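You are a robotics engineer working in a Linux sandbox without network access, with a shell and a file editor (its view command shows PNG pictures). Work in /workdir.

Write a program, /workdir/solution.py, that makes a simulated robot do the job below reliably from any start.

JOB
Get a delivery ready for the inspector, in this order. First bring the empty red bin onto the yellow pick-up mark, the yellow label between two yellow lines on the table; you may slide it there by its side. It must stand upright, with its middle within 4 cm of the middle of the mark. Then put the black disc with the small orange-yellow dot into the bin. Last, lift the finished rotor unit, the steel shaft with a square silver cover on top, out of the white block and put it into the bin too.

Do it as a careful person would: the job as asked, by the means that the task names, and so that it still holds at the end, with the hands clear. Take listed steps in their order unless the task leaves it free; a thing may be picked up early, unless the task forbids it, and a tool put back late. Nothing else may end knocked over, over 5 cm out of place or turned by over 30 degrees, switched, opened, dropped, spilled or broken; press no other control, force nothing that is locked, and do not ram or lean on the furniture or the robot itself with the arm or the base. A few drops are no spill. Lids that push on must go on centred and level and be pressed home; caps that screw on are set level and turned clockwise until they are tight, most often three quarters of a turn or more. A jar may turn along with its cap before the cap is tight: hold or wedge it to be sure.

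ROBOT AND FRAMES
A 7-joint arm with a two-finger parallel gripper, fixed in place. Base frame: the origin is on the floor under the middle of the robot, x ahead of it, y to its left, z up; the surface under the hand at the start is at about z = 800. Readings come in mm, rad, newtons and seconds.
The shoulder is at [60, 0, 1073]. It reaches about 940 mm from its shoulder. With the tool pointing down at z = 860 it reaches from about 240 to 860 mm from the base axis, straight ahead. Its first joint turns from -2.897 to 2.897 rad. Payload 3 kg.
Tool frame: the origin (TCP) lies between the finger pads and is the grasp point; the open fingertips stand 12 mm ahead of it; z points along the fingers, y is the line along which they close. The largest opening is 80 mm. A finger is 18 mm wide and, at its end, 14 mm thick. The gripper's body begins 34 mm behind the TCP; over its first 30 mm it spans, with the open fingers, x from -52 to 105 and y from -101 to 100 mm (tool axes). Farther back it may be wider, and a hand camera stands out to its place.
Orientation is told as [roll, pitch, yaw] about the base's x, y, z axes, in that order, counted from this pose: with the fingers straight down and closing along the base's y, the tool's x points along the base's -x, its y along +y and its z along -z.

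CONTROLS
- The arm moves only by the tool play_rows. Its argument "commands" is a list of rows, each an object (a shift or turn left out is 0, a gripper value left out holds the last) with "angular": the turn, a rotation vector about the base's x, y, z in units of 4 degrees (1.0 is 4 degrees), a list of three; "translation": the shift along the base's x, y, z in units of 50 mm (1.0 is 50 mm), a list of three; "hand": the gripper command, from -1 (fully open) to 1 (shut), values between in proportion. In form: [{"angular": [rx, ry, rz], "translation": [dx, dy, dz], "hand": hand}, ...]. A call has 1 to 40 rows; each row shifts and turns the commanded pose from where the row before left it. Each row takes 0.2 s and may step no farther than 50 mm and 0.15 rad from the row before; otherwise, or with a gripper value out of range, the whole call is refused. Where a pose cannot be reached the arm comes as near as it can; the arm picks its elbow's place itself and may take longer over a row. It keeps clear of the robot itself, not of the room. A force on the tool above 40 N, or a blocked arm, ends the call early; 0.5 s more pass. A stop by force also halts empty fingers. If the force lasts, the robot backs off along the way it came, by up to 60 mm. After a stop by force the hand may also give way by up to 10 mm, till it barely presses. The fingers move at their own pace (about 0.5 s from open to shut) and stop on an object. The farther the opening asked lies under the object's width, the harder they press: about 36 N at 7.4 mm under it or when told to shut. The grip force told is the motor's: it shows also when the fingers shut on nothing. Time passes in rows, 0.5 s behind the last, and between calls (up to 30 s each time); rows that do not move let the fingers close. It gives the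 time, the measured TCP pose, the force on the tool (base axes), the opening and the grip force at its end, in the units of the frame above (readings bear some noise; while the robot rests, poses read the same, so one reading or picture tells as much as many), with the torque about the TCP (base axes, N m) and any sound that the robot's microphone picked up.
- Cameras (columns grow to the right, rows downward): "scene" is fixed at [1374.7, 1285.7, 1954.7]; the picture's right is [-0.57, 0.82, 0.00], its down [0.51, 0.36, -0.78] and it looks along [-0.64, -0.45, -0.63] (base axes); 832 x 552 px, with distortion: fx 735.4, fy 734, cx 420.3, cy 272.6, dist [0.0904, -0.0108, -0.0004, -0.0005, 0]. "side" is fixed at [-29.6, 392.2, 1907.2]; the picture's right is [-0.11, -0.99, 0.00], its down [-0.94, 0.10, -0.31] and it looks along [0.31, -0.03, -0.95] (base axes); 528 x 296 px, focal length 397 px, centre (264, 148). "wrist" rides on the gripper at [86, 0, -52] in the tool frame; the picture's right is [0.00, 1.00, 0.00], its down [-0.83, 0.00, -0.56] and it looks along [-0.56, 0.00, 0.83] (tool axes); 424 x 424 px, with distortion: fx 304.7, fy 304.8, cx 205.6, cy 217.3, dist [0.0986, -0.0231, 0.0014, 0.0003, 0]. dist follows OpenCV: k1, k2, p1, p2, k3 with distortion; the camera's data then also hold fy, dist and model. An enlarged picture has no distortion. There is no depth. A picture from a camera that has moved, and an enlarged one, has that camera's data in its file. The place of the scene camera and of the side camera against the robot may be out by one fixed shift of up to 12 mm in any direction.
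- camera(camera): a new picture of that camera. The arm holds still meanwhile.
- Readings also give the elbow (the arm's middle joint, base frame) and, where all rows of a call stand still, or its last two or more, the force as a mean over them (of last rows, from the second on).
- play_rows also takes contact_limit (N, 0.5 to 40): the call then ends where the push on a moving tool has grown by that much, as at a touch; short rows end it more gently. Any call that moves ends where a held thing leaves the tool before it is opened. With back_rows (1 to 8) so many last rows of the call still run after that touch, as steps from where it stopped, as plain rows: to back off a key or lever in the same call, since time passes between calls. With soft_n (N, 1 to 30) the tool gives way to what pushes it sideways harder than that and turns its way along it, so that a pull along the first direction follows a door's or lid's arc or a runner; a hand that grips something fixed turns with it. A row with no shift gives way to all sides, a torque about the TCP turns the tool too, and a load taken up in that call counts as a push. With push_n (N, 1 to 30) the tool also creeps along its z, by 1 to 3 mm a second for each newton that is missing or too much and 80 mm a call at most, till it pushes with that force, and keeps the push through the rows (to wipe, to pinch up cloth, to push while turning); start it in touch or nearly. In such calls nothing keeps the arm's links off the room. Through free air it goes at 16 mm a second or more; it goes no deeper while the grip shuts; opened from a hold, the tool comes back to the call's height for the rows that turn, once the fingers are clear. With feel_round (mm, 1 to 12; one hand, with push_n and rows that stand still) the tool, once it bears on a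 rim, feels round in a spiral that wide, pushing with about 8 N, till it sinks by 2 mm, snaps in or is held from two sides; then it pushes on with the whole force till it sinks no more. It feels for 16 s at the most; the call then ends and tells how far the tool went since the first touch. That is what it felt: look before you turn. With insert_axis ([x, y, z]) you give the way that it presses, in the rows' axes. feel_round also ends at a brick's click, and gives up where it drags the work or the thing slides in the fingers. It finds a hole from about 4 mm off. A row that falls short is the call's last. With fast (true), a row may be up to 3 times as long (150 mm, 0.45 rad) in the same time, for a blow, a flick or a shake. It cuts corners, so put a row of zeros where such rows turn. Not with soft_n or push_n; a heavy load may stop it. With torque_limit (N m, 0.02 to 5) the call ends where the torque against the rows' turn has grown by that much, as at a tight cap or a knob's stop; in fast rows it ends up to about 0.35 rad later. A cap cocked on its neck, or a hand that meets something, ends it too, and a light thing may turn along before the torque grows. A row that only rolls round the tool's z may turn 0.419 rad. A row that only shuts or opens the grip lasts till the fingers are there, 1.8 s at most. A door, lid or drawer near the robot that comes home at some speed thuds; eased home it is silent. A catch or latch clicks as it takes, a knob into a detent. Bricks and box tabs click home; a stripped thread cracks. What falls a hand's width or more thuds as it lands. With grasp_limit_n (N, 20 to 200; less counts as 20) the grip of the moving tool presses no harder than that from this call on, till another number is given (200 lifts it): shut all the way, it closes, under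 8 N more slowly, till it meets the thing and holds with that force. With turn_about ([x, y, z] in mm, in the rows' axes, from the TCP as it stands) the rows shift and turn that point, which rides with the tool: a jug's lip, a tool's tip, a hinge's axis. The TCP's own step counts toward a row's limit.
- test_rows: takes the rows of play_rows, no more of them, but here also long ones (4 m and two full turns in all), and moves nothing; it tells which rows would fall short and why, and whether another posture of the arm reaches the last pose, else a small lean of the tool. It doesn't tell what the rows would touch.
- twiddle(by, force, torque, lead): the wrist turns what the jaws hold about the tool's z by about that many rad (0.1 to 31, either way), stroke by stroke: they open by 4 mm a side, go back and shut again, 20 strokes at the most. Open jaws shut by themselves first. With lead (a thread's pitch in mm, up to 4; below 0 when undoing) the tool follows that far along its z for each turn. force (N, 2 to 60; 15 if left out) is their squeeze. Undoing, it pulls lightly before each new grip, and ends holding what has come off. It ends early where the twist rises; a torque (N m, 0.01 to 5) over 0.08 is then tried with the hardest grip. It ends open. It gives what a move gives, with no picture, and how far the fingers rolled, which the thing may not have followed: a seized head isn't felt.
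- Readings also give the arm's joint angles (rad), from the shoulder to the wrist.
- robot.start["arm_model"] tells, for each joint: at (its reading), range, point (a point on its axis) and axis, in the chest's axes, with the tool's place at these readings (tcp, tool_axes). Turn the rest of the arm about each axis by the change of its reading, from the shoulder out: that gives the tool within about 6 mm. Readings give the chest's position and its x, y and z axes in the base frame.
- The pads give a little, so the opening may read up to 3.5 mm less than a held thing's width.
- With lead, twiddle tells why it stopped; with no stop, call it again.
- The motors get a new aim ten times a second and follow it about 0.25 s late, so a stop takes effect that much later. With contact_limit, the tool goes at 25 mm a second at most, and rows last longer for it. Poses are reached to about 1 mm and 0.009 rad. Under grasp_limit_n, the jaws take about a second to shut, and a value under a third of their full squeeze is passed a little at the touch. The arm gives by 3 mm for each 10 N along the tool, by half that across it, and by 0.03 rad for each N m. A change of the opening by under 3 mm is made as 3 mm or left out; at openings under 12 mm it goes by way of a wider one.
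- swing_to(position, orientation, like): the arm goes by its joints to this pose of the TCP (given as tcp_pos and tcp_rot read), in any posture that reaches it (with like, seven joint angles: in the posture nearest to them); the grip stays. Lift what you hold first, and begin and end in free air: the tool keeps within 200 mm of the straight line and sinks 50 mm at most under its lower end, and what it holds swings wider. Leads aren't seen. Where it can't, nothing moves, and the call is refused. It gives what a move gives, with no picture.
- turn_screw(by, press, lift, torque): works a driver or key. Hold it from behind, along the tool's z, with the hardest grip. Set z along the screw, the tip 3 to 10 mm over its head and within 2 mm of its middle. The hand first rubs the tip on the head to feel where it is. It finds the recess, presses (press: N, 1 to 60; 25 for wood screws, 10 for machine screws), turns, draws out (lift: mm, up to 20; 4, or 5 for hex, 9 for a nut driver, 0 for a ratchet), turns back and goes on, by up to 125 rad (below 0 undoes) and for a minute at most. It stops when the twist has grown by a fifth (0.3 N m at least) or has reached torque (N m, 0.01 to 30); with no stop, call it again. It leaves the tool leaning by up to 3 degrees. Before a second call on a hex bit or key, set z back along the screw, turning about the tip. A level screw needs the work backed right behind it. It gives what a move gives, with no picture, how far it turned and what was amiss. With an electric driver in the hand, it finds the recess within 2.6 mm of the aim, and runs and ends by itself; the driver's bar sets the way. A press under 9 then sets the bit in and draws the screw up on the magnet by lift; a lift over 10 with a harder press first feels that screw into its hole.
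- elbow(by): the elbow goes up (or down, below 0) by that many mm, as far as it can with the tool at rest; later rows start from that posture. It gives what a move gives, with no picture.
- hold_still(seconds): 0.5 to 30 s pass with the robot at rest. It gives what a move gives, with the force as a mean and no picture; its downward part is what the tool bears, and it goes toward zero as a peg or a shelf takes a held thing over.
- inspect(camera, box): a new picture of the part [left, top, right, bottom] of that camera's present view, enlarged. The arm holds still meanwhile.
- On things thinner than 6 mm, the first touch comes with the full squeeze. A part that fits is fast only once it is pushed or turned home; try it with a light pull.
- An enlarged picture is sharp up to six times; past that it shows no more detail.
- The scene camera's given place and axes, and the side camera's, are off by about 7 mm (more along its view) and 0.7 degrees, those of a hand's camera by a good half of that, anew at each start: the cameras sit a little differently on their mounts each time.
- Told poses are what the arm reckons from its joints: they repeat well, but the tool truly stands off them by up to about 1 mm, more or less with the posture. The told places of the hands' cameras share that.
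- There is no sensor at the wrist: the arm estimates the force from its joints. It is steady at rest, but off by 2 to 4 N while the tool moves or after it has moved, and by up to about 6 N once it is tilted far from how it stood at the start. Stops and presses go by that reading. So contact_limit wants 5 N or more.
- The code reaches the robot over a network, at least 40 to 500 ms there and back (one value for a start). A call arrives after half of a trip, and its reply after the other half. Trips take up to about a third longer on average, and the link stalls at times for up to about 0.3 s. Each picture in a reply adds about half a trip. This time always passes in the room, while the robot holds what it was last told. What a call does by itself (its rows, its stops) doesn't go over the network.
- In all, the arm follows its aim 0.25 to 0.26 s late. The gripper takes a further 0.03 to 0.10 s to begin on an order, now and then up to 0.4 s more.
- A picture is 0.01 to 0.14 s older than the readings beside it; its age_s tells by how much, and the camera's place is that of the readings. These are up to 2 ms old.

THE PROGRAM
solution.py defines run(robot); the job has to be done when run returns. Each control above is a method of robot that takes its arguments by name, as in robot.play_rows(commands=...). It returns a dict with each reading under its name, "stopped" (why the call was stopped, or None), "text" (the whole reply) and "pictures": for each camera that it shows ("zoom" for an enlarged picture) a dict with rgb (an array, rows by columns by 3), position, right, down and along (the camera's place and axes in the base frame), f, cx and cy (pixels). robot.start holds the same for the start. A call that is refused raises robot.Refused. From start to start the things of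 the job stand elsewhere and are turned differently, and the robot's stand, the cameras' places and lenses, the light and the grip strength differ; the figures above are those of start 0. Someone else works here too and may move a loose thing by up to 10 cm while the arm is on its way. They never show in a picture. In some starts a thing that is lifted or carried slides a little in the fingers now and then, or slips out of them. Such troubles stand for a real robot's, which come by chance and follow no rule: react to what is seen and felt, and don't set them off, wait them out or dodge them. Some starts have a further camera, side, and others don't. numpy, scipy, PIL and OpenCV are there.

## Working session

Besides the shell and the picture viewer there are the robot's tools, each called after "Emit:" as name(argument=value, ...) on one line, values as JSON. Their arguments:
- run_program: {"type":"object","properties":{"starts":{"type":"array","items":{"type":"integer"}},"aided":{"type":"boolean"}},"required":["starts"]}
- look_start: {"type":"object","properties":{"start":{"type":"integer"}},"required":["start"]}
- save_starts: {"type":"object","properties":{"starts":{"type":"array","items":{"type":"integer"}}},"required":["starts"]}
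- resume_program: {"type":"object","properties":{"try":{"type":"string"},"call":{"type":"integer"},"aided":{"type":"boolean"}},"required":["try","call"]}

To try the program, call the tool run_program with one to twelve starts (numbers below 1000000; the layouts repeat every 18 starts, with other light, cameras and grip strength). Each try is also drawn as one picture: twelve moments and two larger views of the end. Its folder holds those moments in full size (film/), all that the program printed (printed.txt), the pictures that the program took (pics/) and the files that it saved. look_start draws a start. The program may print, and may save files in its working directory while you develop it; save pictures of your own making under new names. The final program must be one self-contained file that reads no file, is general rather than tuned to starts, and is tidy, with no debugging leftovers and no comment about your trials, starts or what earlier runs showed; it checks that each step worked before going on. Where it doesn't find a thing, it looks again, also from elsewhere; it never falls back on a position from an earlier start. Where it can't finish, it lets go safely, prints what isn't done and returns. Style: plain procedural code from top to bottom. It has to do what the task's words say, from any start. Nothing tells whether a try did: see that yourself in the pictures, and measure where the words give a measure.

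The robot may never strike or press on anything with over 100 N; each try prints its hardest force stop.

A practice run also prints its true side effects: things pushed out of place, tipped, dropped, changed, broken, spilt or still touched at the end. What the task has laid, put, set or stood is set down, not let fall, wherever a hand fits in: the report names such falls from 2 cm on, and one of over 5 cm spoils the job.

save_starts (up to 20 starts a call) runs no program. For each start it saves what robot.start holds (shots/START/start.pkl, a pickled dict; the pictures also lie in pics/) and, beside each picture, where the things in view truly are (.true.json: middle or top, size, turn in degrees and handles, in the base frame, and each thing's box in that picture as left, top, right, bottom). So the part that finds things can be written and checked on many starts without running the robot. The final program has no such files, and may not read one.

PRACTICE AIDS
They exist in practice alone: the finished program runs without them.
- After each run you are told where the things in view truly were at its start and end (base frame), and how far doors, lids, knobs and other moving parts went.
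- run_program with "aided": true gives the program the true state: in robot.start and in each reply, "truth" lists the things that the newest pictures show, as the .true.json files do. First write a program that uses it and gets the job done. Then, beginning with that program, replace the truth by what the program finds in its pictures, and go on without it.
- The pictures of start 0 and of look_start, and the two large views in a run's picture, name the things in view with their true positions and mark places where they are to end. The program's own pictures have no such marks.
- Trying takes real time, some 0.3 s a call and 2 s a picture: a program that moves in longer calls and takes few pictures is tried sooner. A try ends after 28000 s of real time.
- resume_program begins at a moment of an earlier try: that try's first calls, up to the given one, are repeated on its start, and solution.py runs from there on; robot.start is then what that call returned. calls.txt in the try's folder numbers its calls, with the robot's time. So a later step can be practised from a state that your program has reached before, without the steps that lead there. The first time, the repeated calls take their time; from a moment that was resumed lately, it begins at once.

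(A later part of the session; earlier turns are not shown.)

View /workdir/v/a.png

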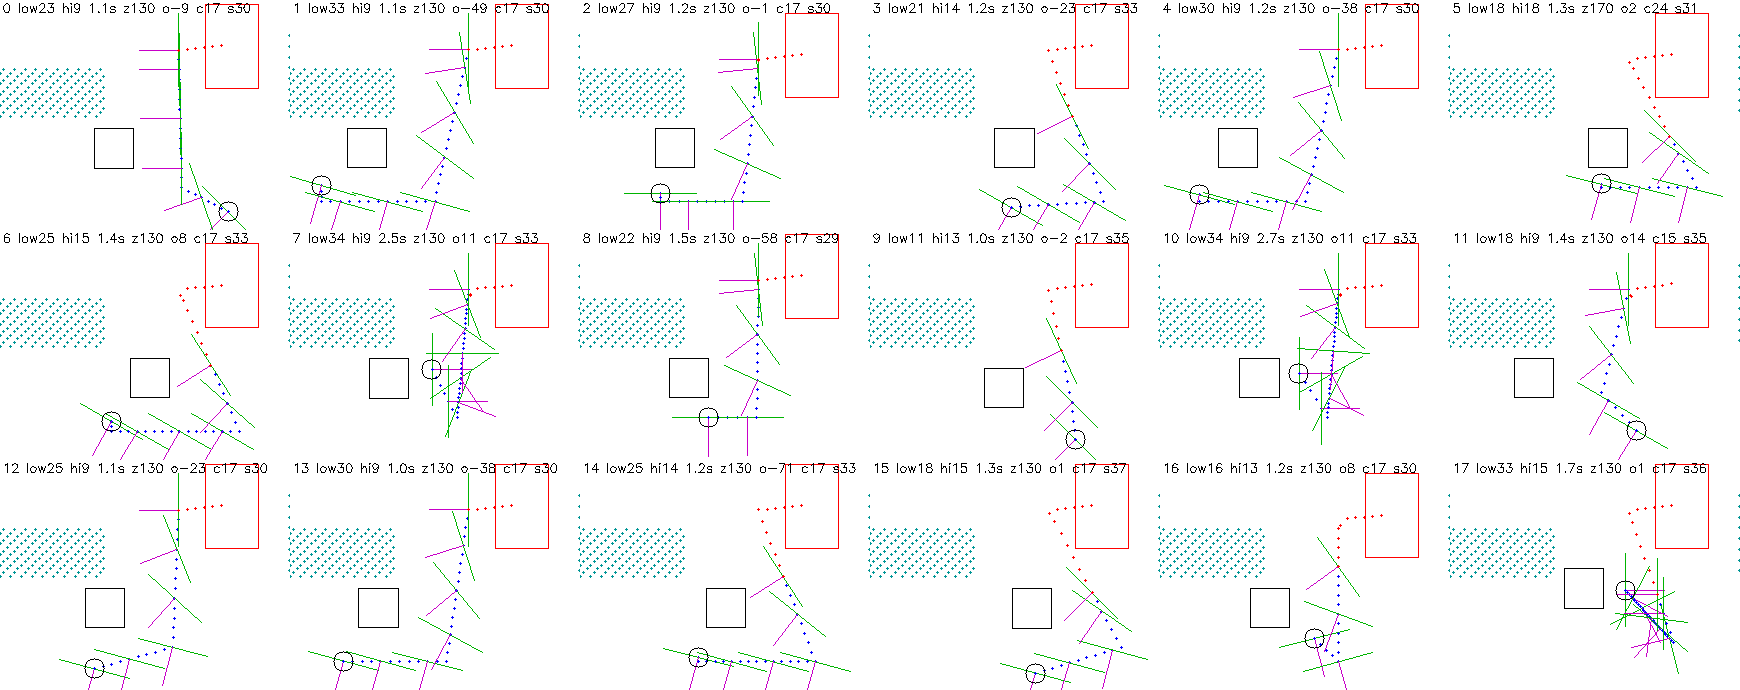

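```bash
cd /workdir && cat src/a_base.py src/b_pictures.py src/c_bin.py src/d_things.py
```

```text
"""Put the red bin on the pick-up mark, then the dotted disc and the rotor unit into it.

Lengths are in mm, angles in rad, places in the robot's base frame.
"""
from collections import Counter
from functools import cache
from itertools import product

import cv2
import numpy as np
from scipy import ndimage
from scipy.optimize import least_squares
from scipy.spatial import cKDTree
from scipy.spatial.transform import Rotation

TABLE = 800.0
UP = np.array([0.0, 0.0, 1.0])
QUARTER = np.pi / 2

# The robot.
SHOULDER = np.array([60.0, 0.0, 1073.0])
TOOL_DOWN = np.diag([-1.0, 1.0, -1.0])
CAMERA_PLACE = np.array([86.0, 0.0, -52.0])
CAMERA_TILT = np.radians(34)
WRIST_LENGTH, WRIST_OFFSET, ARM_LENGTH = 207.0, 88.0, 712.0
YAW_RANGE = (-2.07, 3.65)
TRAVEL_HEIGHT, UNIT_TRAVEL_HEIGHT = 215.0, 245.0

# The things; heights count from the table.
BIN_HALF = np.array([117.5, 75.0])
BIN_HEIGHT, BIN_WALL, BIN_FLOOR, BIN_CORNER = 100.0, 4.0, 4.0, 7.0
MARK_PATCHES = [(0, 0, 50, 10), (-97, 0, 5, 70), (97, 0, 5, 70)]
DISC_RADIUS, DISC_HEIGHT, DOT_RADIUS, DOT_CIRCLE = 29.5, 10.0, 4.0, 20.0
BLOCK_HALF, BLOCK_HEIGHT = 55.0, 68.0
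COVER_HALF, COVER_FLAT, COVER_LOW, COVER_TOP = 38.0, 25.0, 140.0, 158.0
UNIT_CORE = 93.0

# The grips.
PINCH_OPENING, DISC_OPENING, UNIT_OPENING = 44.0, 72.0, 50.0
PINCH_HEIGHT, LOW_LIFT, CROSSING_HEIGHT, HARMLESS_HEIGHT = 75.0, 28.0, 130.0, 62.0
UNIT_GRIP, UNIT_LENGTH, TIP_RADIUS = 33.0, 143.0, 7.5
CARRY_TILT, LANDING_TILT, LYING_TILT = np.radians([48, 57, 75])


class Trouble(Exception):
    """A step did not go as planned."""


class Slip(Trouble):
    """A held thing left the fingers."""


# ---------------------------------------------------------------- geometry

def heading(angle):
    return np.array([np.cos(angle), np.sin(angle), 0.0])


def wrap(angle, lowest=-np.pi, period=2 * np.pi):
    return (angle - lowest) % period + lowest


def turn(vector):
    return Rotation.from_rotvec(vector).as_matrix()


def bearing(point):
    return np.arctan2(point[1] - SHOULDER[1], point[0] - SHOULDER[0])


def radius(point):
    return np.hypot(point[0] - SHOULDER[0], point[1] - SHOULDER[1])


def apart(a, b):
    return np.hypot(a[0] - b[0], a[1] - b[1])


def to_base(spot, points):
    """A spot is (x, y, yaw) on the table; points are given in its axes."""
    return np.asarray(points, float) @ turn(UP * spot[2]).T + [spot[0], spot[1], TABLE]


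def to_spot(spot, points):
    return (np.asarray(points, float) - [spot[0], spot[1], TABLE]) @ turn(UP * spot[2])


def tool_pose(reply):
    return np.array(reply["tcp_pos"], float), Rotation.from_euler("xyz", reply["tcp_rot"]).as_matrix() @ TOOL_DOWN


def aim(yaw, toward=0.0, lean=0.0):
    """Tool axes for fingers that point down and lean toward a heading; the camera trails the yaw."""
    return turn(lean * heading(toward - QUARTER)) @ turn(UP * yaw) @ TOOL_DOWN


# ---------------------------------------------------------------- pictures

def make_view(reply, camera):
    """A picture with its camera's data, and the pixels that the hand or its load may hide."""
    picture = reply["pictures"][camera]
    view = {"rgb": np.asarray(picture["rgb"], np.float32)[..., :3],
            "place": np.array(picture["position"], float),
            "axes": np.array([picture["right"], picture["down"], picture["along"]], float).T,
            "focal": np.array([picture["f"], picture.get("fy", picture["f"])], float),
            "centre": np.array([picture["cx"], picture["cy"]], float),
            "dist": np.array(picture.get("dist", np.zeros(5)), float)}
    rows, columns = np.indices(view["rgb"].shape[:2])
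    view["free"] = np.ones(rows.shape, bool)
    if camera == "wrist":
        place, axes = tool_pose(reply)
        ray = rays(view, np.stack([columns, rows], -1)) @ view["axes"].T @ axes
        at_fingers = CAMERA_PLACE - ray * (CAMERA_PLACE[0] / np.minimum(ray[..., :1], -1e-3))
        between = (np.abs(at_fingers[..., 1]) < 24) & (reply["finger_gap"] > 75)
        view["free"] = (at_fingers[..., 2] > (26 if reply["finger_gap"] > 75 else 56)) | between
    return view


def corrected(view, mount):
    """The view with its camera shifted and turned by mount, in the camera's own axes."""
    return dict(view, place=view["place"] + view["axes"] @ mount[:3], axes=view["axes"] @ turn(mount[3:6]))


def rays(view, pixels):
    """The rays through pixels, in the camera's axes, at depth 1."""
    bent = (np.asarray(pixels, float) - view["centre"]) / view["focal"]
    flat = cv2.undistortPoints(bent.reshape(-1, 1, 2), np.eye(3), view["dist"]).reshape(bent.shape)
    return np.concatenate([flat, np.ones_like(flat[..., :1])], -1)


def on_level(view, pixels, height):
    ray = rays(view, pixels) @ view["axes"].T
    return view["place"] + ray * ((TABLE + height - view["place"][2]) / np.minimum(ray[..., 2:], -1e-3))


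def flatten(view, points):
    local = (points - view["place"]) @ view["axes"]
    return local[..., :2] / np.maximum(local[..., 2:], 5.0)


def project(view, points):
    flat = np.clip(flatten(view, points), -1.3, 1.3)
    x, y = flat[..., 0], flat[..., 1]
    k1, k2, p1, p2, k3 = view["dist"]
    r2 = x * x + y * y
    swell = 1 + r2 * (k1 + r2 * (k2 + r2 * k3))
    bent = np.stack([x * swell + 2 * p1 * x * y + p2 * (r2 + 2 * x * x),
                     y * swell + 2 * p2 * x * y + p1 * (r2 + 2 * y * y)], -1)
    return bent * view["focal"] + view["centre"]


def sample(image, pixels):
    """The image's values at an array of pixels with two leading axes; zero outside it."""
    return cv2.remap(image.astype(np.float32), pixels.astype(np.float32), None, cv2.INTER_LINEAR)


def ground(middle, half, step, height=0.0):
    """A square grid of points on a level."""
    ticks = np.arange(-half, half + step / 2, step)
    x, y = np.meshgrid(middle[0] + ticks, middle[1] + ticks)
    return np.stack([x, y, np.full_like(x, TABLE + height)], -1)


def colours(view):
    """Red, green and blue, smoothed a little."""
    return cv2.GaussianBlur(view["rgb"], (0, 0), 0.7).transpose(2, 0, 1)


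def red_mask(view):
    r, g, b = colours(view)
    return (r - g > 0.13 * (r + g) + 3) & (g - b < 0.4 * (r - b) + 3)


def yellow_mask(view):
    r, g, b = colours(view)
    return (np.minimum(r, g) - b > 0.16 * (r + g) / 2 + 8) & (g > 0.62 * r)


# ---------------------------------------------------------------- finding the bin

def bin_corners():
    angles = np.concatenate([k * QUARTER + np.linspace(0, QUARTER, 3) for k in range(4)])
    signs = np.repeat([[1, 1], [-1, 1], [-1, -1], [1, -1]], 3, axis=0)
    ring = signs * (BIN_HALF - BIN_CORNER) + BIN_CORNER * np.stack([np.cos(angles), np.sin(angles)], -1)
    return np.array([[x, y, z] for z in (0, BIN_HEIGHT) for x, y in ring])


def beyond_outline(view, spot, flat):
    """By how many pixels points of the picture lie outside the outline of a bin at spot."""
    corners = flatten(view, to_base(spot, bin_corners()))
    hull = corners[cv2.convexHull(corners.astype(np.float32), returnPoints=False)[:, 0]]
    sides = np.roll(hull, -1, 0) - hull
    normals = sides[:, ::-1] * [1, -1] / (np.linalg.norm(sides, axis=1, keepdims=True) + 1e-9)
    return (flat @ normals.T - (hull * normals).sum(1)).max(-1) * view["focal"][0]


def red_patch(view):
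    """The largest red patch, and the rays along its border where nothing cuts into it."""
    mask = ndimage.binary_opening(ndimage.binary_closing(red_mask(view), iterations=2), iterations=2)
    labels, count = ndimage.label(mask)
    sizes = np.bincount(labels.ravel())[1:]
    if count == 0 or sizes.max() < 300:
        return np.zeros_like(mask), None
    patch = ndimage.binary_fill_holes(labels == 1 + sizes.argmax())
    hull = cv2.convexHull(np.argwhere(patch)[:, ::-1].astype(np.int32))
    filled = cv2.fillConvexPoly(np.zeros(patch.shape, np.uint8), hull, 1)
    outer = ~ndimage.binary_erosion(filled, iterations=4) & ndimage.binary_erosion(view["free"], iterations=5)
    border = np.argwhere(patch & ~ndimage.binary_erosion(patch) & outer)[:, ::-1]
    return patch, rays(view, border[::1 + len(border) // 400])[:, :2] if len(border) > 40 else None


def find_bin(view, expected=None):
    """The spot of the upright bin, its yaw along its length; None unless its outline fits well."""
    patch, border = red_patch(view)
    if border is None:
        return None
    probes = np.argwhere(view["free"])[::37, ::-1]
    red, flat = patch[probes[:, 1], probes[:, 0]], rays(view, probes)[:, :2]
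    middle = on_level(view, np.argwhere(patch).mean(0)[::-1], 0.6 * BIN_HEIGHT)
    slack = 6 * view["focal"][0] / np.linalg.norm(middle - view["place"])
    guesses = [(middle[0], middle[1], yaw) for yaw in np.arange(6) * np.pi / 6]
    best, best_overlap = None, 0.8
    for guess in guesses if expected is None else [expected] + guesses:
        spot = np.array(guess, float)
        for scale in (3 * slack, slack / 3):
            spot = least_squares(lambda s: beyond_outline(view, s, border) + 1, spot, loss="cauchy",
                                 f_scale=scale, x_scale=[100, 100, 1], max_nfev=25).x
        inside = beyond_outline(view, spot, flat) < 0
        overlap = (inside & red).sum() / max((inside | red).sum(), 1)
        if overlap > best_overlap + 0.02 and np.mean(np.abs(beyond_outline(view, spot, border)) < slack) > 0.8:
            best, best_overlap = spot, overlap
    return best


def fit_mount(views, spot):
    """The hand camera's mounting error, from views of the bin from opposite sides; None if they disagree."""
    borders = [red_patch(view)[1] for view in views]
    spread = np.array([3.5, 3.5, 3.5, 0.006, 0.006, 0.006, 0.5])

    def misfit(x):
        edges = [beyond_outline(corrected(v, x), x[7:], b) + 0.5 + x[6] for v, b in zip(views, borders)]
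        edges = np.concatenate(edges)
        return np.concatenate([np.arcsinh(edges) / 3, x[:7] / spread])

    fit = least_squares(misfit, np.concatenate([np.zeros(7), spot]), loss="soft_l1",
                        x_scale=np.concatenate([spread, [5, 5, 0.03]]))
    return fit.x, np.abs(fit.fun[:-7]).mean() * 3


# ---------------------------------------------------------------- finding the other things

def correlate(image, kernel):
    return cv2.filter2D(image.astype(np.float32), -1, kernel.astype(np.float32), borderType=cv2.BORDER_CONSTANT)


def kernel_axes(half, step, yaw=0.0):
    """The two coordinates, in axes turned by yaw, of the cells of a square kernel."""
    ticks = np.arange(-(half // step), half // step + 1) * step
    x, y = np.meshgrid(ticks, ticks)
    return x * np.cos(yaw) + y * np.sin(yaw), y * np.cos(yaw) - x * np.sin(yaw)


def peak(score):
    return np.unravel_index(np.argmax(score), score.shape)


def edges_of(rgb, free, step):
    """The edges of an image with step mm a cell: their strength up to 1, with twice their normal's angle as the phase."""
    image = cv2.GaussianBlur(np.log(rgb + 25), (0, 0), 0.8)
    image = np.dstack([image.mean(2), 3 * (image[..., 0] - image[..., 2])])
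    slope = (np.gradient(image, axis=1) + 1j * np.gradient(image, axis=0)) / step
    edges = (slope ** 2).sum(2) / ((np.abs(slope) ** 2).sum(2) + 0.012 ** 2)
    return edges * ndimage.binary_erosion(free, iterations=3)


def edge_field(view, grid, step):
    pixels = project(view, grid)
    return edges_of(sample(view["rgb"], pixels), sample(view["free"], pixels) > 0.99, step)


def edge_match(edges, kernel):
    return (correlate(edges.real, kernel.real) + correlate(edges.imag, kernel.imag)) / np.abs(kernel).sum()


def find_mark(views, near):
    """The spot of the mark, its y axis leading away from the robot. The bin may hide most of it."""
    spot = None
    for half, step, yaws in ((520, 4, np.arange(60) * np.pi / 60), (150, 1.5, np.arange(-8, 9) * 0.006)):
        grid = ground(near if spot is None else spot, half, step)
        seen, yellow, covered = np.zeros((3,) + grid.shape[:2])
        for view in views:
            pixels, red = project(view, grid), ndimage.binary_dilation(red_patch(view)[0], iterations=2)
            seen += sample(view["free"] & ~red, pixels)
            yellow += sample(yellow_mask(view) & view["free"] & ~red, pixels)
            covered = np.maximum(covered, sample(red, pixels))
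        yellow = yellow / np.maximum(seen, 1)
        plain = np.where(seen > 0.5, 1 - yellow, 0.3 * (1 - covered))
        best = -np.inf
        for yaw in yaws + (0 if spot is None else spot[2]):
            u, v = kernel_axes(135, step, yaw)
            outside = np.min([np.maximum(np.abs(u - x) - a, np.abs(v - y) - b) for x, y, a, b in MARK_PATCHES], 0)
            paint = np.clip(0.5 - outside / step, 0, 1)
            margin = (outside > 4) & (outside < 22)
            score = (correlate(yellow, paint - margin) - correlate(plain, 0.5 * paint)) * step ** 2
            if score.max() > best:
                best, found = score.max(), np.array([*grid[peak(score)][:2], yaw])
        spot = found
    spot[2] = wrap(spot[2], bearing(spot) - np.pi, np.pi)
    return spot if best > 600 else None


def find_disc(view, near, half, height, dotted=True):
    """The middle of the black disc, with its orange dot in sight if dotted, that lies on a level; or None."""
    step = 1.5
    grid = ground(near, half + 45, step, height + 0.65 * DISC_HEIGHT)
    pixels = project(view, grid)
    r, g, b = (sample(channel, pixels) for channel in view["rgb"].transpose(2, 0, 1))
    seen = sample(view["free"], pixels)
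    light = np.log(np.maximum(r, np.maximum(g, b)) + 12) * seen
    u, v = kernel_axes(45, step)
    distance = np.hypot(u, v)
    face = (distance > 11) & (distance < DISC_RADIUS)
    around = (distance > DISC_RADIUS) & (distance < DISC_RADIUS + 7)
    contrast = (correlate(light, around) / np.maximum(correlate(seen, around), 1)
                - correlate(light, face) / np.maximum(correlate(seen, face), 1))
    contrast[correlate(seen, face) < 0.97 * face.sum()] = 0
    orange = cv2.GaussianBlur(np.minimum(r - b, 2.5 * (g - b)), (0, 0), 1.0)
    tint = correlate(np.abs(r - b), face) / face.sum()
    dot = cv2.dilate(orange, (np.abs(distance - DOT_CIRCLE) < DOT_RADIUS).astype(np.uint8))
    dark = correlate(light, face) / face.sum() < np.log(0.75 * np.median(view["rgb"].max(2)) + 12)
    rim = edge_match(edge_field(view, grid, step), np.exp(2j * np.arctan2(v, u)) * (np.abs(distance - DISC_RADIUS) < 2.3))
    score = contrast * (contrast == ndimage.maximum_filter(contrast, 25)) * dark * (ndimage.maximum_filter(rim, 7) > 0.7)
    score *= dot > np.maximum(25, 4.5 * tint) if dotted else 1
    return grid[peak(score)] if score.max() > 0.1 else None


def fit_outline(view, near, play, height, corners, period):
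    """The best score and spot, within play of near, of a level polygon that repeats each period of yaw."""
    corners = np.array([complex(*corner) for corner in corners])
    size = np.abs(corners).max() + 6
    grid = ground(near, size + play, 1.0, height)
    edges, allowed = edge_field(view, grid, 1.0), np.linalg.norm(grid[..., :2] - near[:2], axis=2) <= play
    best = -np.inf, None
    for yaw in np.arange(0, period, 0.06):
        u, v = kernel_axes(size, 1.0, yaw)
        kernel = np.zeros(u.shape, complex)
        for start, side in zip(corners, np.roll(corners, -1) - corners):
            local = (u + 1j * v - start) * abs(side) / side
            weight = np.exp(-(local.imag / 1.5) ** 2) * (local.real > 0) * (local.real < abs(side))
            kernel -= weight * (side / abs(side) * np.exp(1j * yaw)) ** 2
        score = edge_match(edges, kernel) * allowed
        if score.max() > best[0]:
            best = score.max(), np.array([*grid[peak(score)][:2], yaw])
    return best


def find_standing_unit(view, near, half):
    """The spots of the block and of the cover, known by its hub and ribs, of the unit in it; or None."""
    step = 1.5
    grid = ground(near, half + 35, step, COVER_TOP - 2)
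    edges = edge_field(view, grid, step)
    u, v = kernel_axes(42, step)
    distance, rings = np.hypot(u, v), np.exp(2j * np.arctan2(v, u))
    wheel = np.minimum(edge_match(edges, rings * (np.abs(distance - 13) < 6)),
                       2 * edge_match(edges, rings * (np.abs(distance - 35) < 6)))
    ribs = correlate(np.abs(edges), (distance < 36) / (distance < 36).sum())
    square = [(x * BLOCK_HALF, y * BLOCK_HALF) for x, y in ((1, 1), (-1, 1), (-1, -1), (1, -1))]
    octagon = [turn(UP * k * QUARTER)[:2, :2] @ [COVER_HALF, y] for k in range(4) for y in (-COVER_FLAT, COVER_FLAT)]
    for _ in range(4):
        if wheel.max() < 0.25:
            break
        hub = grid[peak(wheel)]
        cover_score, cover = fit_outline(view, hub, 7, COVER_TOP, octagon, QUARTER)
        block_score, block = fit_outline(view, hub, 16, BLOCK_HEIGHT, square, QUARTER)
        if block_score > 0.33 and cover_score + ribs[peak(wheel)] > 1.22:
            return block, cover
        wheel[np.linalg.norm(grid - hub, axis=2) < 40] = 0
    return None


def unit_axis(toward, tilt):
    return np.stack([np.cos(toward) * np.sin(tilt), np.sin(toward) * np.sin(tilt), np.cos(tilt)], -1)


@cache
def unit_contour():
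    """Rows of: height over the tip, radius, angle from the side facing the camera, 1 if it runs round, weight."""
    rows = []
    for side in (-QUARTER, QUARTER):
        rows += [(s, 7, side, 0, 1) for s in (5, 20, 35, 50)] + [(s, 18.5, side, 0, 1) for s in (67, 84, 102, 119)]
        rows += [(s, 17, side, 0, -0.6) for s in (20, 50)] + [(s, 29, side, 0, -0.6) for s in (75, 105)]
        rows += [(s, 41, side * share, 1, 0.8) for s in (135, 152) for share in (0.15, 0.45)]
        rows += [(62, 18.5, side * 0.55, 1, 1.2), (93, 18.5, side * 0.3, 1, 0.5), (-12, 7, side, 0, -0.8)]
    return np.array(rows + [(0, 4, 0, 1, 1.5), (124, 18.5, 0, 1, 0.5)]).T


def unit_match(view, edges, states):
    """How well each state, (x, y, z of the core, heading, tilt), agrees with the edges of a view."""
    height, reach, angle, circles, weight = unit_contour()[..., None]
    core, axis = states[:, None, :3], unit_axis(states[:, None, 3], states[:, None, 4])
    side = np.cross(axis, view["place"] - core)
    side /= np.linalg.norm(side, axis=-1, keepdims=True)
    front = np.cross(side, axis)
    points = core + (height - UNIT_CORE) * axis + reach * (np.cos(angle) * front + np.sin(angle) * side)
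    tangents = (1 - circles) * axis + circles * (np.cos(angle) * side - np.sin(angle) * front)
    run = (flatten(view, points + tangents) - flatten(view, points)) @ [1, 1j]
    found = sample(edges, project(view, points)) @ [1, 1j]
    return -(found * np.conj(run) / (run + 1e-12)).real @ weight[:, 0] / weight[weight > 0].sum()


def find_fallen_unit(views, near, half):
    """The tip, heading and tilt of the unit where it lies or leans, from views that overlap; or None."""
    fields = [edges_of(view["rgb"], view["free"], 1.3) for view in views]
    fields = [np.dstack([field.real, field.imag]) for field in fields]
    cores = np.concatenate([ground(near, half, 7, height) for height in (30, 58, 86)])
    busy = sum(sample(cv2.GaussianBlur(np.hypot(*field.transpose(2, 0, 1)), (0, 0), 12), project(view, cores))
               for view, field in zip(views, fields))
    cores = cores.reshape(-1, 3)[np.argsort(-busy.ravel())[:1500]]
    states = np.array([[*core, toward, tilt] for core in cores for toward in np.arange(30) * np.pi / 15
                       for tilt in ((LYING_TILT,) if core[2] < TABLE + 40 else (1.15, 1.75))])
    random = np.random.default_rng(0)
    for spread in (1.0, 0.8, 0.6, 0.45, 0.3, 0.2, 0.12, 0.0):
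        soft = [cv2.GaussianBlur(field, (0, 0), 0.5 + 1.5 * spread) for field in fields]
        score = np.concatenate([sum(unit_match(view, field, part) for view, field in zip(views, soft))
                                for part in np.array_split(states, 1 + len(states) // 5000)]) / len(views)
        tip_height = states[:, 2] - UNIT_CORE * np.cos(states[:, 4]) - TABLE
        score += 0.06 * np.exp(-((tip_height - 10) / 6) ** 2 - ((states[:, 4] - LYING_TILT) / 0.06) ** 2)
        best = states[np.argsort(-score)[:40 + int(250 * spread)]]
        states = np.repeat(best, 25, 0)
        states = np.concatenate([best, states + random.normal(size=states.shape) * [5, 5, 10, 0.1, 0.18] * spread])
    core, (toward, tilt) = best[0, :3], best[0, 3:]
    return (core - UNIT_CORE * unit_axis(toward, tilt), toward, tilt) if score.max() > 0.48 else None


def find_fixtures(views, bin_spot):
    """Points of the table on which every view shows coloured equipment, with room round a red stop button."""
    grid = ground(SHOULDER, 1100, 10, 35)
    seen, cool, red = np.zeros((3,) + grid.shape[:2])
    for view in views:
        r, g, b = colours(view)
        tint = (g + b - 2 * r) / (g + b + 2 * r + 30)
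        pixels = project(view, grid)
        visible = (sample(view["free"], pixels) > 0.5) & (beyond_outline(view, bin_spot, flatten(view, grid)) > 8)
        seen += visible
        for votes, mask in ((cool, tint > np.median(tint) + 0.065), (red, red_mask(view))):
            mask = ndimage.binary_dilation(ndimage.binary_opening(mask, iterations=2), iterations=3)
            votes += visible * (sample(mask, pixels) > 0.5)
    button = ndimage.binary_dilation((seen > 1) & (red == seen), np.ones((7, 7)))
    return grid[button | (seen > 0) & (cool == seen)][:, :2]
```

```bash
cd /workdir && cat src/e_motion.py src/f_look.py
```

```text
# ---------------------------------------------------------------- room for the hand

def overreach(place, axes):
    """By how much a tool pose lies beyond the arm's reach; below zero if within it."""
    wrist = place - WRIST_LENGTH * axes[:, 2] - SHOULDER
    along = wrist @ axes[:, 2]
    return np.hypot(along, np.linalg.norm(wrist - along * axes[:, 2]) - WRIST_OFFSET) - ARM_LENGTH


def within_reach(place, axes):
    return place - heading(bearing(place)) * max(0.0, 1.1 * overreach(place, axes) + 4)


def lean_out(place, axes, most):
    """The tool axes, leant away from the robot as far as it takes to reach place."""
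    return turn(np.clip((overreach(place, axes) + 4) / 200, 0, most) * heading(bearing(place) - QUARTER)) @ axes


def wrist_yaw(yaw, place):
    """The yaw as the last joint has to make it, counted from the arm's bearing."""
    return wrap(yaw - bearing(place), np.mean(YAW_RANGE) - np.pi)


@cache
def hand_points(opening):
    """Points on the fingers, the gripper's body, its camera and its flange, in the tool frame."""
    def sheet(profile, half_width):
        line = np.concatenate([np.linspace(a, b, 2 + int(apart(a, b) / 5)) for a, b in zip(profile, profile[1:])])
        return [(x, y, z) for x, z in line for y in np.linspace(-half_width, half_width, 2 + int(half_width / 2.5))]

    fingers = [(x, side * (opening / 2 + y), z) for x in (-9, 9) for side in (-1, 1)
               for y, z in ((0, 12), (14, 12), (17, 0), (21, -12), (27, -30))]
    flange = [(50 * np.cos(a), 50 * np.sin(a), z) for a in np.arange(12) * np.pi / 6 for z in (-120, -160, -200)]
    return np.array(fingers + flange + sheet([(-25, -105), (-17, -34), (17, -34), (25, -105)], 101)
                    + sheet([(-30, -46), (-52, -46), (-52, -82)], 25) + sheet([(27, -90), (80, -70)], 15)
                    + sheet([(75, -61), (96, -46), (110, -68)], 22), float)


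def arm_points(place, axes, opening):
    """Points on the downward hand and under the wrist joint and forearm, which stand out to the arm's left."""
    out = heading(bearing(place))
    left = np.cross(out, axes[:, 2]) / np.linalg.norm(np.cross(out, axes[:, 2]))
    joint = place - WRIST_LENGTH * axes[:, 2] + WRIST_OFFSET * np.cross(left, axes[:, 2])
    shell = [(x, y, z) for x, z in ((55, 0), (39, -39), (0, -55), (-50, -48), (-110, -36)) for y in range(-55, 131, 37)]
    return np.concatenate([place + hand_points(opening) @ axes.T, joint + np.array(shell) @ [out, left, np.cross(out, left)]])


def bin_walls(spot):
    """Obstacles are upright boxes: (spot, half length, half width, height)."""
    (a, b), wall = BIN_HALF - BIN_WALL / 2, BIN_WALL / 2
    return [((*to_base(spot, [x, y, 0])[:2], spot[2]), u + wall, v + wall, BIN_HEIGHT)
            for x, y, u, v in ((a, 0, 0, b), (-a, 0, 0, b), (0, b, a, 0), (0, -b, a, 0))]


def clearance(job, points, boxes=()):
    """The least distance of each set of points from the fixtures, the block, the unit in it and the boxes."""
    boxes = list(boxes) + [(job["block"], BLOCK_HALF, BLOCK_HALF, BLOCK_HEIGHT)]
    if job["cover"] is not None:
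        boxes.append((job["cover"], COVER_HALF, COVER_HALF, COVER_TOP + 8))
    least = job["fixtures"].query(points[..., :2], distance_upper_bound=100)[0] - 5
    for spot, a, b, height in boxes:
        local = to_spot(spot, points)
        outside = np.stack([np.abs(local[..., 0]) - a, np.abs(local[..., 1]) - b, local[..., 2] - height], -1)
        least = np.minimum(least, np.linalg.norm(np.maximum(outside, 0), axis=-1) + np.minimum(outside.max(-1), 0))
    return least.min(-1)


def room_along(job, poses, boxes=()):
    """The clearance of the hand, shut on the disc, in each pose."""
    return clearance(job, np.array([arm_points(*pose, 2 * DISC_RADIUS)[::2] for pose in poses]), boxes)


# ---------------------------------------------------------------- moving

def here(job):
    return tool_pose(job["now"])


def tilt_and_yaw(axes):
    """The tool's tilt from straight down, as a rotation vector in axes that follow its yaw, and that yaw."""
    normal = np.cross(-UP, axes[:, 2])
    sine = np.linalg.norm(normal)
    tilt = normal / max(sine, 1e-9) * np.arctan2(sine, -axes[2, 2])
    level = turn(-tilt) @ axes @ TOOL_DOWN
    return tilt @ level, np.arctan2(level[1, 0], level[0, 0])


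def way(start, goal, speed):
    """One pose a row from start to goal, at speed mm/s: round the shoulder, the wrist kept within its range."""
    ends = []
    for place, axes in (start, goal):
        tilt, yaw = tilt_and_yaw(axes)
        ends.append(np.array([bearing(place), radius(place), place[2], wrist_yaw(yaw, place), *tilt]))
    change = ends[1] - ends[0]
    length = np.linalg.norm([change[0] * max(ends[0][1], ends[1][1]), change[1], change[2]])
    angle = abs(change[0] + change[3]) + np.linalg.norm(change[4:])
    count = max(1, int(np.ceil(max(length / (0.2 * speed), angle / min(0.13, speed / 1000 + 0.01)))))
    states = ends[0] + np.arange(1, count + 1)[:, None] / count * change
    return [(SHOULDER * [1, 1, 0] + s[1] * heading(s[0]) + UP * s[2], turn(UP * (s[0] + s[3])) @ turn(s[4:]) @ TOOL_DOWN)
            for s in states]


def line(start, goal, speed):
    """Like way, but straight."""
    poses = way(start, goal, speed)
    return [(place, axes) for place, (_, axes) in zip(np.linspace(start[0], goal[0], len(poses) + 1)[1:], poses)]


def follow(job, poses, opening=None, feel=None):
    """Play the poses. False if a touch of feel newtons ended them; Trouble if something else did."""
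    rows, (place, axes) = [], here(job)
    for next_place, next_axes in poses:
        rows.append({"translation": ((next_place - place) / 50).tolist(),
                     "angular": (Rotation.from_matrix(next_axes @ axes.T).as_rotvec() / np.radians(4)).tolist()})
        place, axes = next_place, next_axes
    if opening is not None:
        rows[0]["hand"] = 1 - opening / 40
    for first in range(0, len(rows), 40):
        job["now"] = job["robot"].play_rows(commands=rows[first:first + 40], **({"contact_limit": feel} if feel else {}))
        if job["load"] and job["now"]["finger_gap"] < job["least_gap"]:
            lost, job["load"] = job["load"], None
            if lost != "bin":
                job[lost] = here(job)[0]
                if job[lost][2] > TABLE + HARMLESS_HEIGHT:
                    job["fallen"], job["dotted"] = lost, job["dotted"] and lost != "disc"
            raise Slip(f"the {lost} slipped out of the fingers")
        if "leant on" in job["now"]["text"]:
            raise Trouble("the arm brushed against something")
        if job["now"]["stopped"] and feel:
            return False
        if job["now"]["stopped"]:
            raise Trouble("the arm was stopped")
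        if np.linalg.norm(here(job)[0] - poses[:first + 40][-1][0]) > 25:
            raise Trouble("the arm fell short of its aim")
    return True


def move(job, place, axes=None, speed=200, opening=None, feel=None):
    start = here(job)
    return follow(job, way(start, (place, start[1] if axes is None else axes), speed), opening, feel)


def feel_to(job, place, speed, force, axes=None):
    """Move gently; False if something is in the way. The force reading drifts, so only a repeated touch counts."""
    axes = here(job)[1] if axes is None else axes
    for _ in range(4):
        start = here(job)[0]
        if move(job, place, axes, speed, feel=force) or np.linalg.norm(here(job)[0] - place) < 3:
            return True
        if np.linalg.norm(here(job)[0] - start) < 5:
            break
    return False


def set_down(job, place, slack):
    """Lower the load until it rests about at place; False if it meets something more than slack above."""
    if not feel_to(job, place + UP * slack, 25, 8):
        return False
    feel_to(job, place - UP * 3, 10, 6)
    return True


def at_height(place, height):
    return np.array([place[0], place[1], TABLE + height])


def rise(job, height=TRAVEL_HEIGHT):
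    """Straight up, slowly while the hand may be between walls."""
    if here(job)[0][2] < TABLE + BIN_HEIGHT + 15:
        move(job, at_height(here(job)[0], BIN_HEIGHT + 25), speed=60)
    place, axes = here(job)
    if place[2] < TABLE + height - 5:
        move(job, within_reach(at_height(place, height), axes))


def travel(job, place, axes, opening=None, speed=190):
    """Over everything on the table to a pose, drawn in wherever the arm would not reach."""
    rise(job)
    poses = way(here(job), (within_reach(place, axes), axes), speed)
    follow(job, [(within_reach(*pose), pose[1]) for pose in poses], opening)


def straighten(job):
    """Bring the elbow back on top of the arm; over long moves it creeps sideways, toward the joints' limits."""
    place, axes = here(job)
    swivel, angle = abs(job["now"]["joint angles"][2]), bearing(place)
    if swivel > 1.1:
        travel(job, at_height(SHOULDER + 520 * heading(angle), 420), aim(angle))
    if swivel > 0.45:
        now = job["now"]
        like = [angle, 0.2, 0, *now["joint angles"][3:]]
        job["now"] = job["robot"].swing_to(position=now["tcp_pos"], orientation=now["tcp_rot"], like=like)
    if swivel > 1.1:
        travel(job, place, axes)


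def grasp(job, name, least_gap, most_gap):
    """Shut the fingers; True if they hold something as wide as expected."""
    job["now"] = job["robot"].play_rows(commands=[{"hand": 1}])
    held = least_gap <= job["now"]["finger_gap"] <= most_gap and not job["now"]["stopped"]
    job["load"], job["least_gap"] = name if held else None, 0.6 * least_gap
    return held


def release(job, opening):
    """Open the fingers by degrees, so that the load settles gently."""
    gap, job["load"] = job["now"]["finger_gap"] if job["load"] else opening, None
    widths = np.linspace(min(gap + 4, opening), opening, 1 + int(max(opening - gap, 0) / 6))
    job["now"] = job["robot"].play_rows(commands=[{"hand": 1 - width / 40} for width in widths])


# ---------------------------------------------------------------- looking round

def look(job):
    reply = dict(job["now"], pictures=job["robot"].camera(camera="wrist")["pictures"])
    return corrected(make_view(reply, "wrist"), job["mount"])


def look_from(job, angle, distance, height, wrist, slant):
    """A view from that bearing, distance and height; it looks off the vertical by slant, toward the fingers."""
    axes = aim(angle + wrist, angle + wrist, slant - CAMERA_TILT)
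    camera = at_height(SHOULDER + distance * heading(angle), height)
    travel(job, camera - axes @ CAMERA_PLACE, axes, opening=80)
    straighten(job)
    return look(job)


def look_at_bin(job):
    """A view of the whole bin from the robot's side of it."""
    angle, distance = bearing(job["bin"]), radius(job["bin"])
    near = np.clip(distance - 210, 260, 590)
    return look_from(job, angle, near, 430, 0.0, np.clip(np.arctan2(distance - near, 380) + 0.06, 0.3, 0.7))


def look_down_on(job, point, height, left=0, out=0):
    distance = np.clip(radius(point), 400, 720)
    return look_from(job, bearing(point) + left / distance, distance + out, height, QUARTER, 0.0)


def search(job, finder, name, views, around):
    """What finder gives for the first view that shows the thing: those given, then new ones round a bearing."""
    for view in views:
        found = finder(view)
        if found is not None:
            return found
    for swing in (0.0, 0.5, -0.5, 1.0, -1.0, -1.5):
        for viewpoint in ((570, 520, QUARTER, 0.0), (350, 500, 0.0, 0.55)):
            job["views"].append(look_from(job, np.clip(around + swing, -1.7, 1.7), *viewpoint))
            found = finder(job["views"][-1])
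            if found is not None:
                return found
    raise Trouble(f"the {name} is nowhere to be seen")


def middle_of(view):
    return on_level(view, view["centre"], 60)


def in_bin(job, point):
    return np.all(np.abs(to_spot(job["bin"], point)[:2]) < BIN_HALF)


def bearing_of_red(reply):
    """Where the fixed cameras show the most red on the table, else where the hand is."""
    best, most = bearing(reply["tcp_pos"]), 20
    grid = ground(SHOULDER, 900, 10, 0.6 * BIN_HEIGHT)
    for camera in set(reply["pictures"]) - {"wrist"}:
        view = make_view(reply, camera)
        red = sample(red_mask(view), project(view, grid)) * (np.linalg.norm(grid - SHOULDER, axis=2) < 920)
        amount = correlate(red, np.ones((17, 17)))
        if amount.max() > most:
            best, most = bearing(grid[peak(amount)]), amount.max()
    return best


def locate_bin(job):
    job["bin"] = search(job, lambda view: find_bin(view, job["bin"]), "bin", [look_at_bin(job)], bearing(job["bin"]))


def locate_standing_unit(job, views, around):
    job["block"], job["cover"] = search(job, lambda view: find_standing_unit(view, middle_of(view), 380),
                                        "rotor unit", views, around)


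def locate_disc(job):
    """Find the disc and measure it from straight above. Once it has fallen, its dot may face down."""
    def finder(view):
        disc = find_disc(view, middle_of(view), 400, 0)
        if disc is None and not job["dotted"]:
            disc = find_disc(view, job["disc"], 300, 0, dotted=False)
        if disc is not None and in_bin(job, disc):
            disc = find_disc(view, disc, 15, BIN_FLOOR, job["dotted"])
        return disc if disc is not None and 200 < radius(disc) < 900 else None

    if job["disc"] is None:
        job["disc"] = search(job, finder, "disc", job["views"][::-1], bearing(job["mark"]) + 0.6)
    for _ in range(4):
        before = job["disc"]
        job["disc"] = search(job, finder, "disc", [look_down_on(job, before, 350)], bearing(before))
        if apart(before, job["disc"]) < 40:
            return
    raise Trouble("the disc does not stay in one place")


def locate_loose_unit(job):
    """The tip, heading and tilt of the unit that has left the hand; None if it stands in the block again."""
    bench = [to_base(job["mark"], [x, y, 0]) for x in (0, -220, -440, -660) for y in (-330, -60)]
    places = [job["unit"]] + sorted(bench, key=lambda place: apart(place, job["unit"]))
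    for _ in range(len(places) + 2):
        near = places.pop(0) if places else job["unit"]
        views = [look_down_on(job, near, 420, *offset) for offset in ((0, 30), (-100, -110), (100, -110))]
        standing = find_standing_unit(views[0], job["block"], 60) if apart(near, job["block"]) < 200 else None
        if standing is not None:
            (job["block"], job["cover"]), job["unit"] = standing, None
            return None
        found = find_fallen_unit(views, near, 220)
        if found is not None:
            job["unit"] = found[0] + UNIT_CORE * unit_axis(*found[1:])
            if apart(job["unit"], near) < 90:
                return found
            places.insert(0, job["unit"])
    raise Trouble("the rotor unit is nowhere to be seen")


def survey(job):
    """Find the bin, true up the hand camera on it, then find the mark and what stands in the way."""
    job["mount"], angle = np.zeros(6), bearing_of_red(job["robot"].start)
    job["views"] = [look_from(job, angle, 380, 500, 0.0, 0.52)]
    job["bin"] = search(job, find_bin, "bin", job["views"], angle)
    for _ in range(3):
        angle, distance = bearing(job["bin"]), radius(job["bin"])
        views = [look_at_bin(job), look_from(job, angle, np.clip(distance + 20, 450, 590), 520, np.pi, 0.0)]
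        spots = [find_bin(view, job["bin"]) for view in views]
        if all(spot is not None for spot in spots):
            job["bin"] = spots[1]
            fit, misfit = fit_mount(views, spots[1])
            if misfit < 0.6 and apart(*spots) < 32:
                job["mount"], job["bin"] = fit[:6], fit[7:]
                job["views"] = [corrected(view, fit) for view in job["views"] + views]
                break
        else:
            locate_bin(job)
    job["mark"] = search(job, lambda _: find_mark(job["views"], job["bin"]), "mark", job["views"][:1], angle)
    locate_standing_unit(job, job["views"][::-1], bearing(job["mark"]) + 0.6)
    job["fixtures"] = cKDTree(find_fixtures(job["views"], job["bin"]))
```

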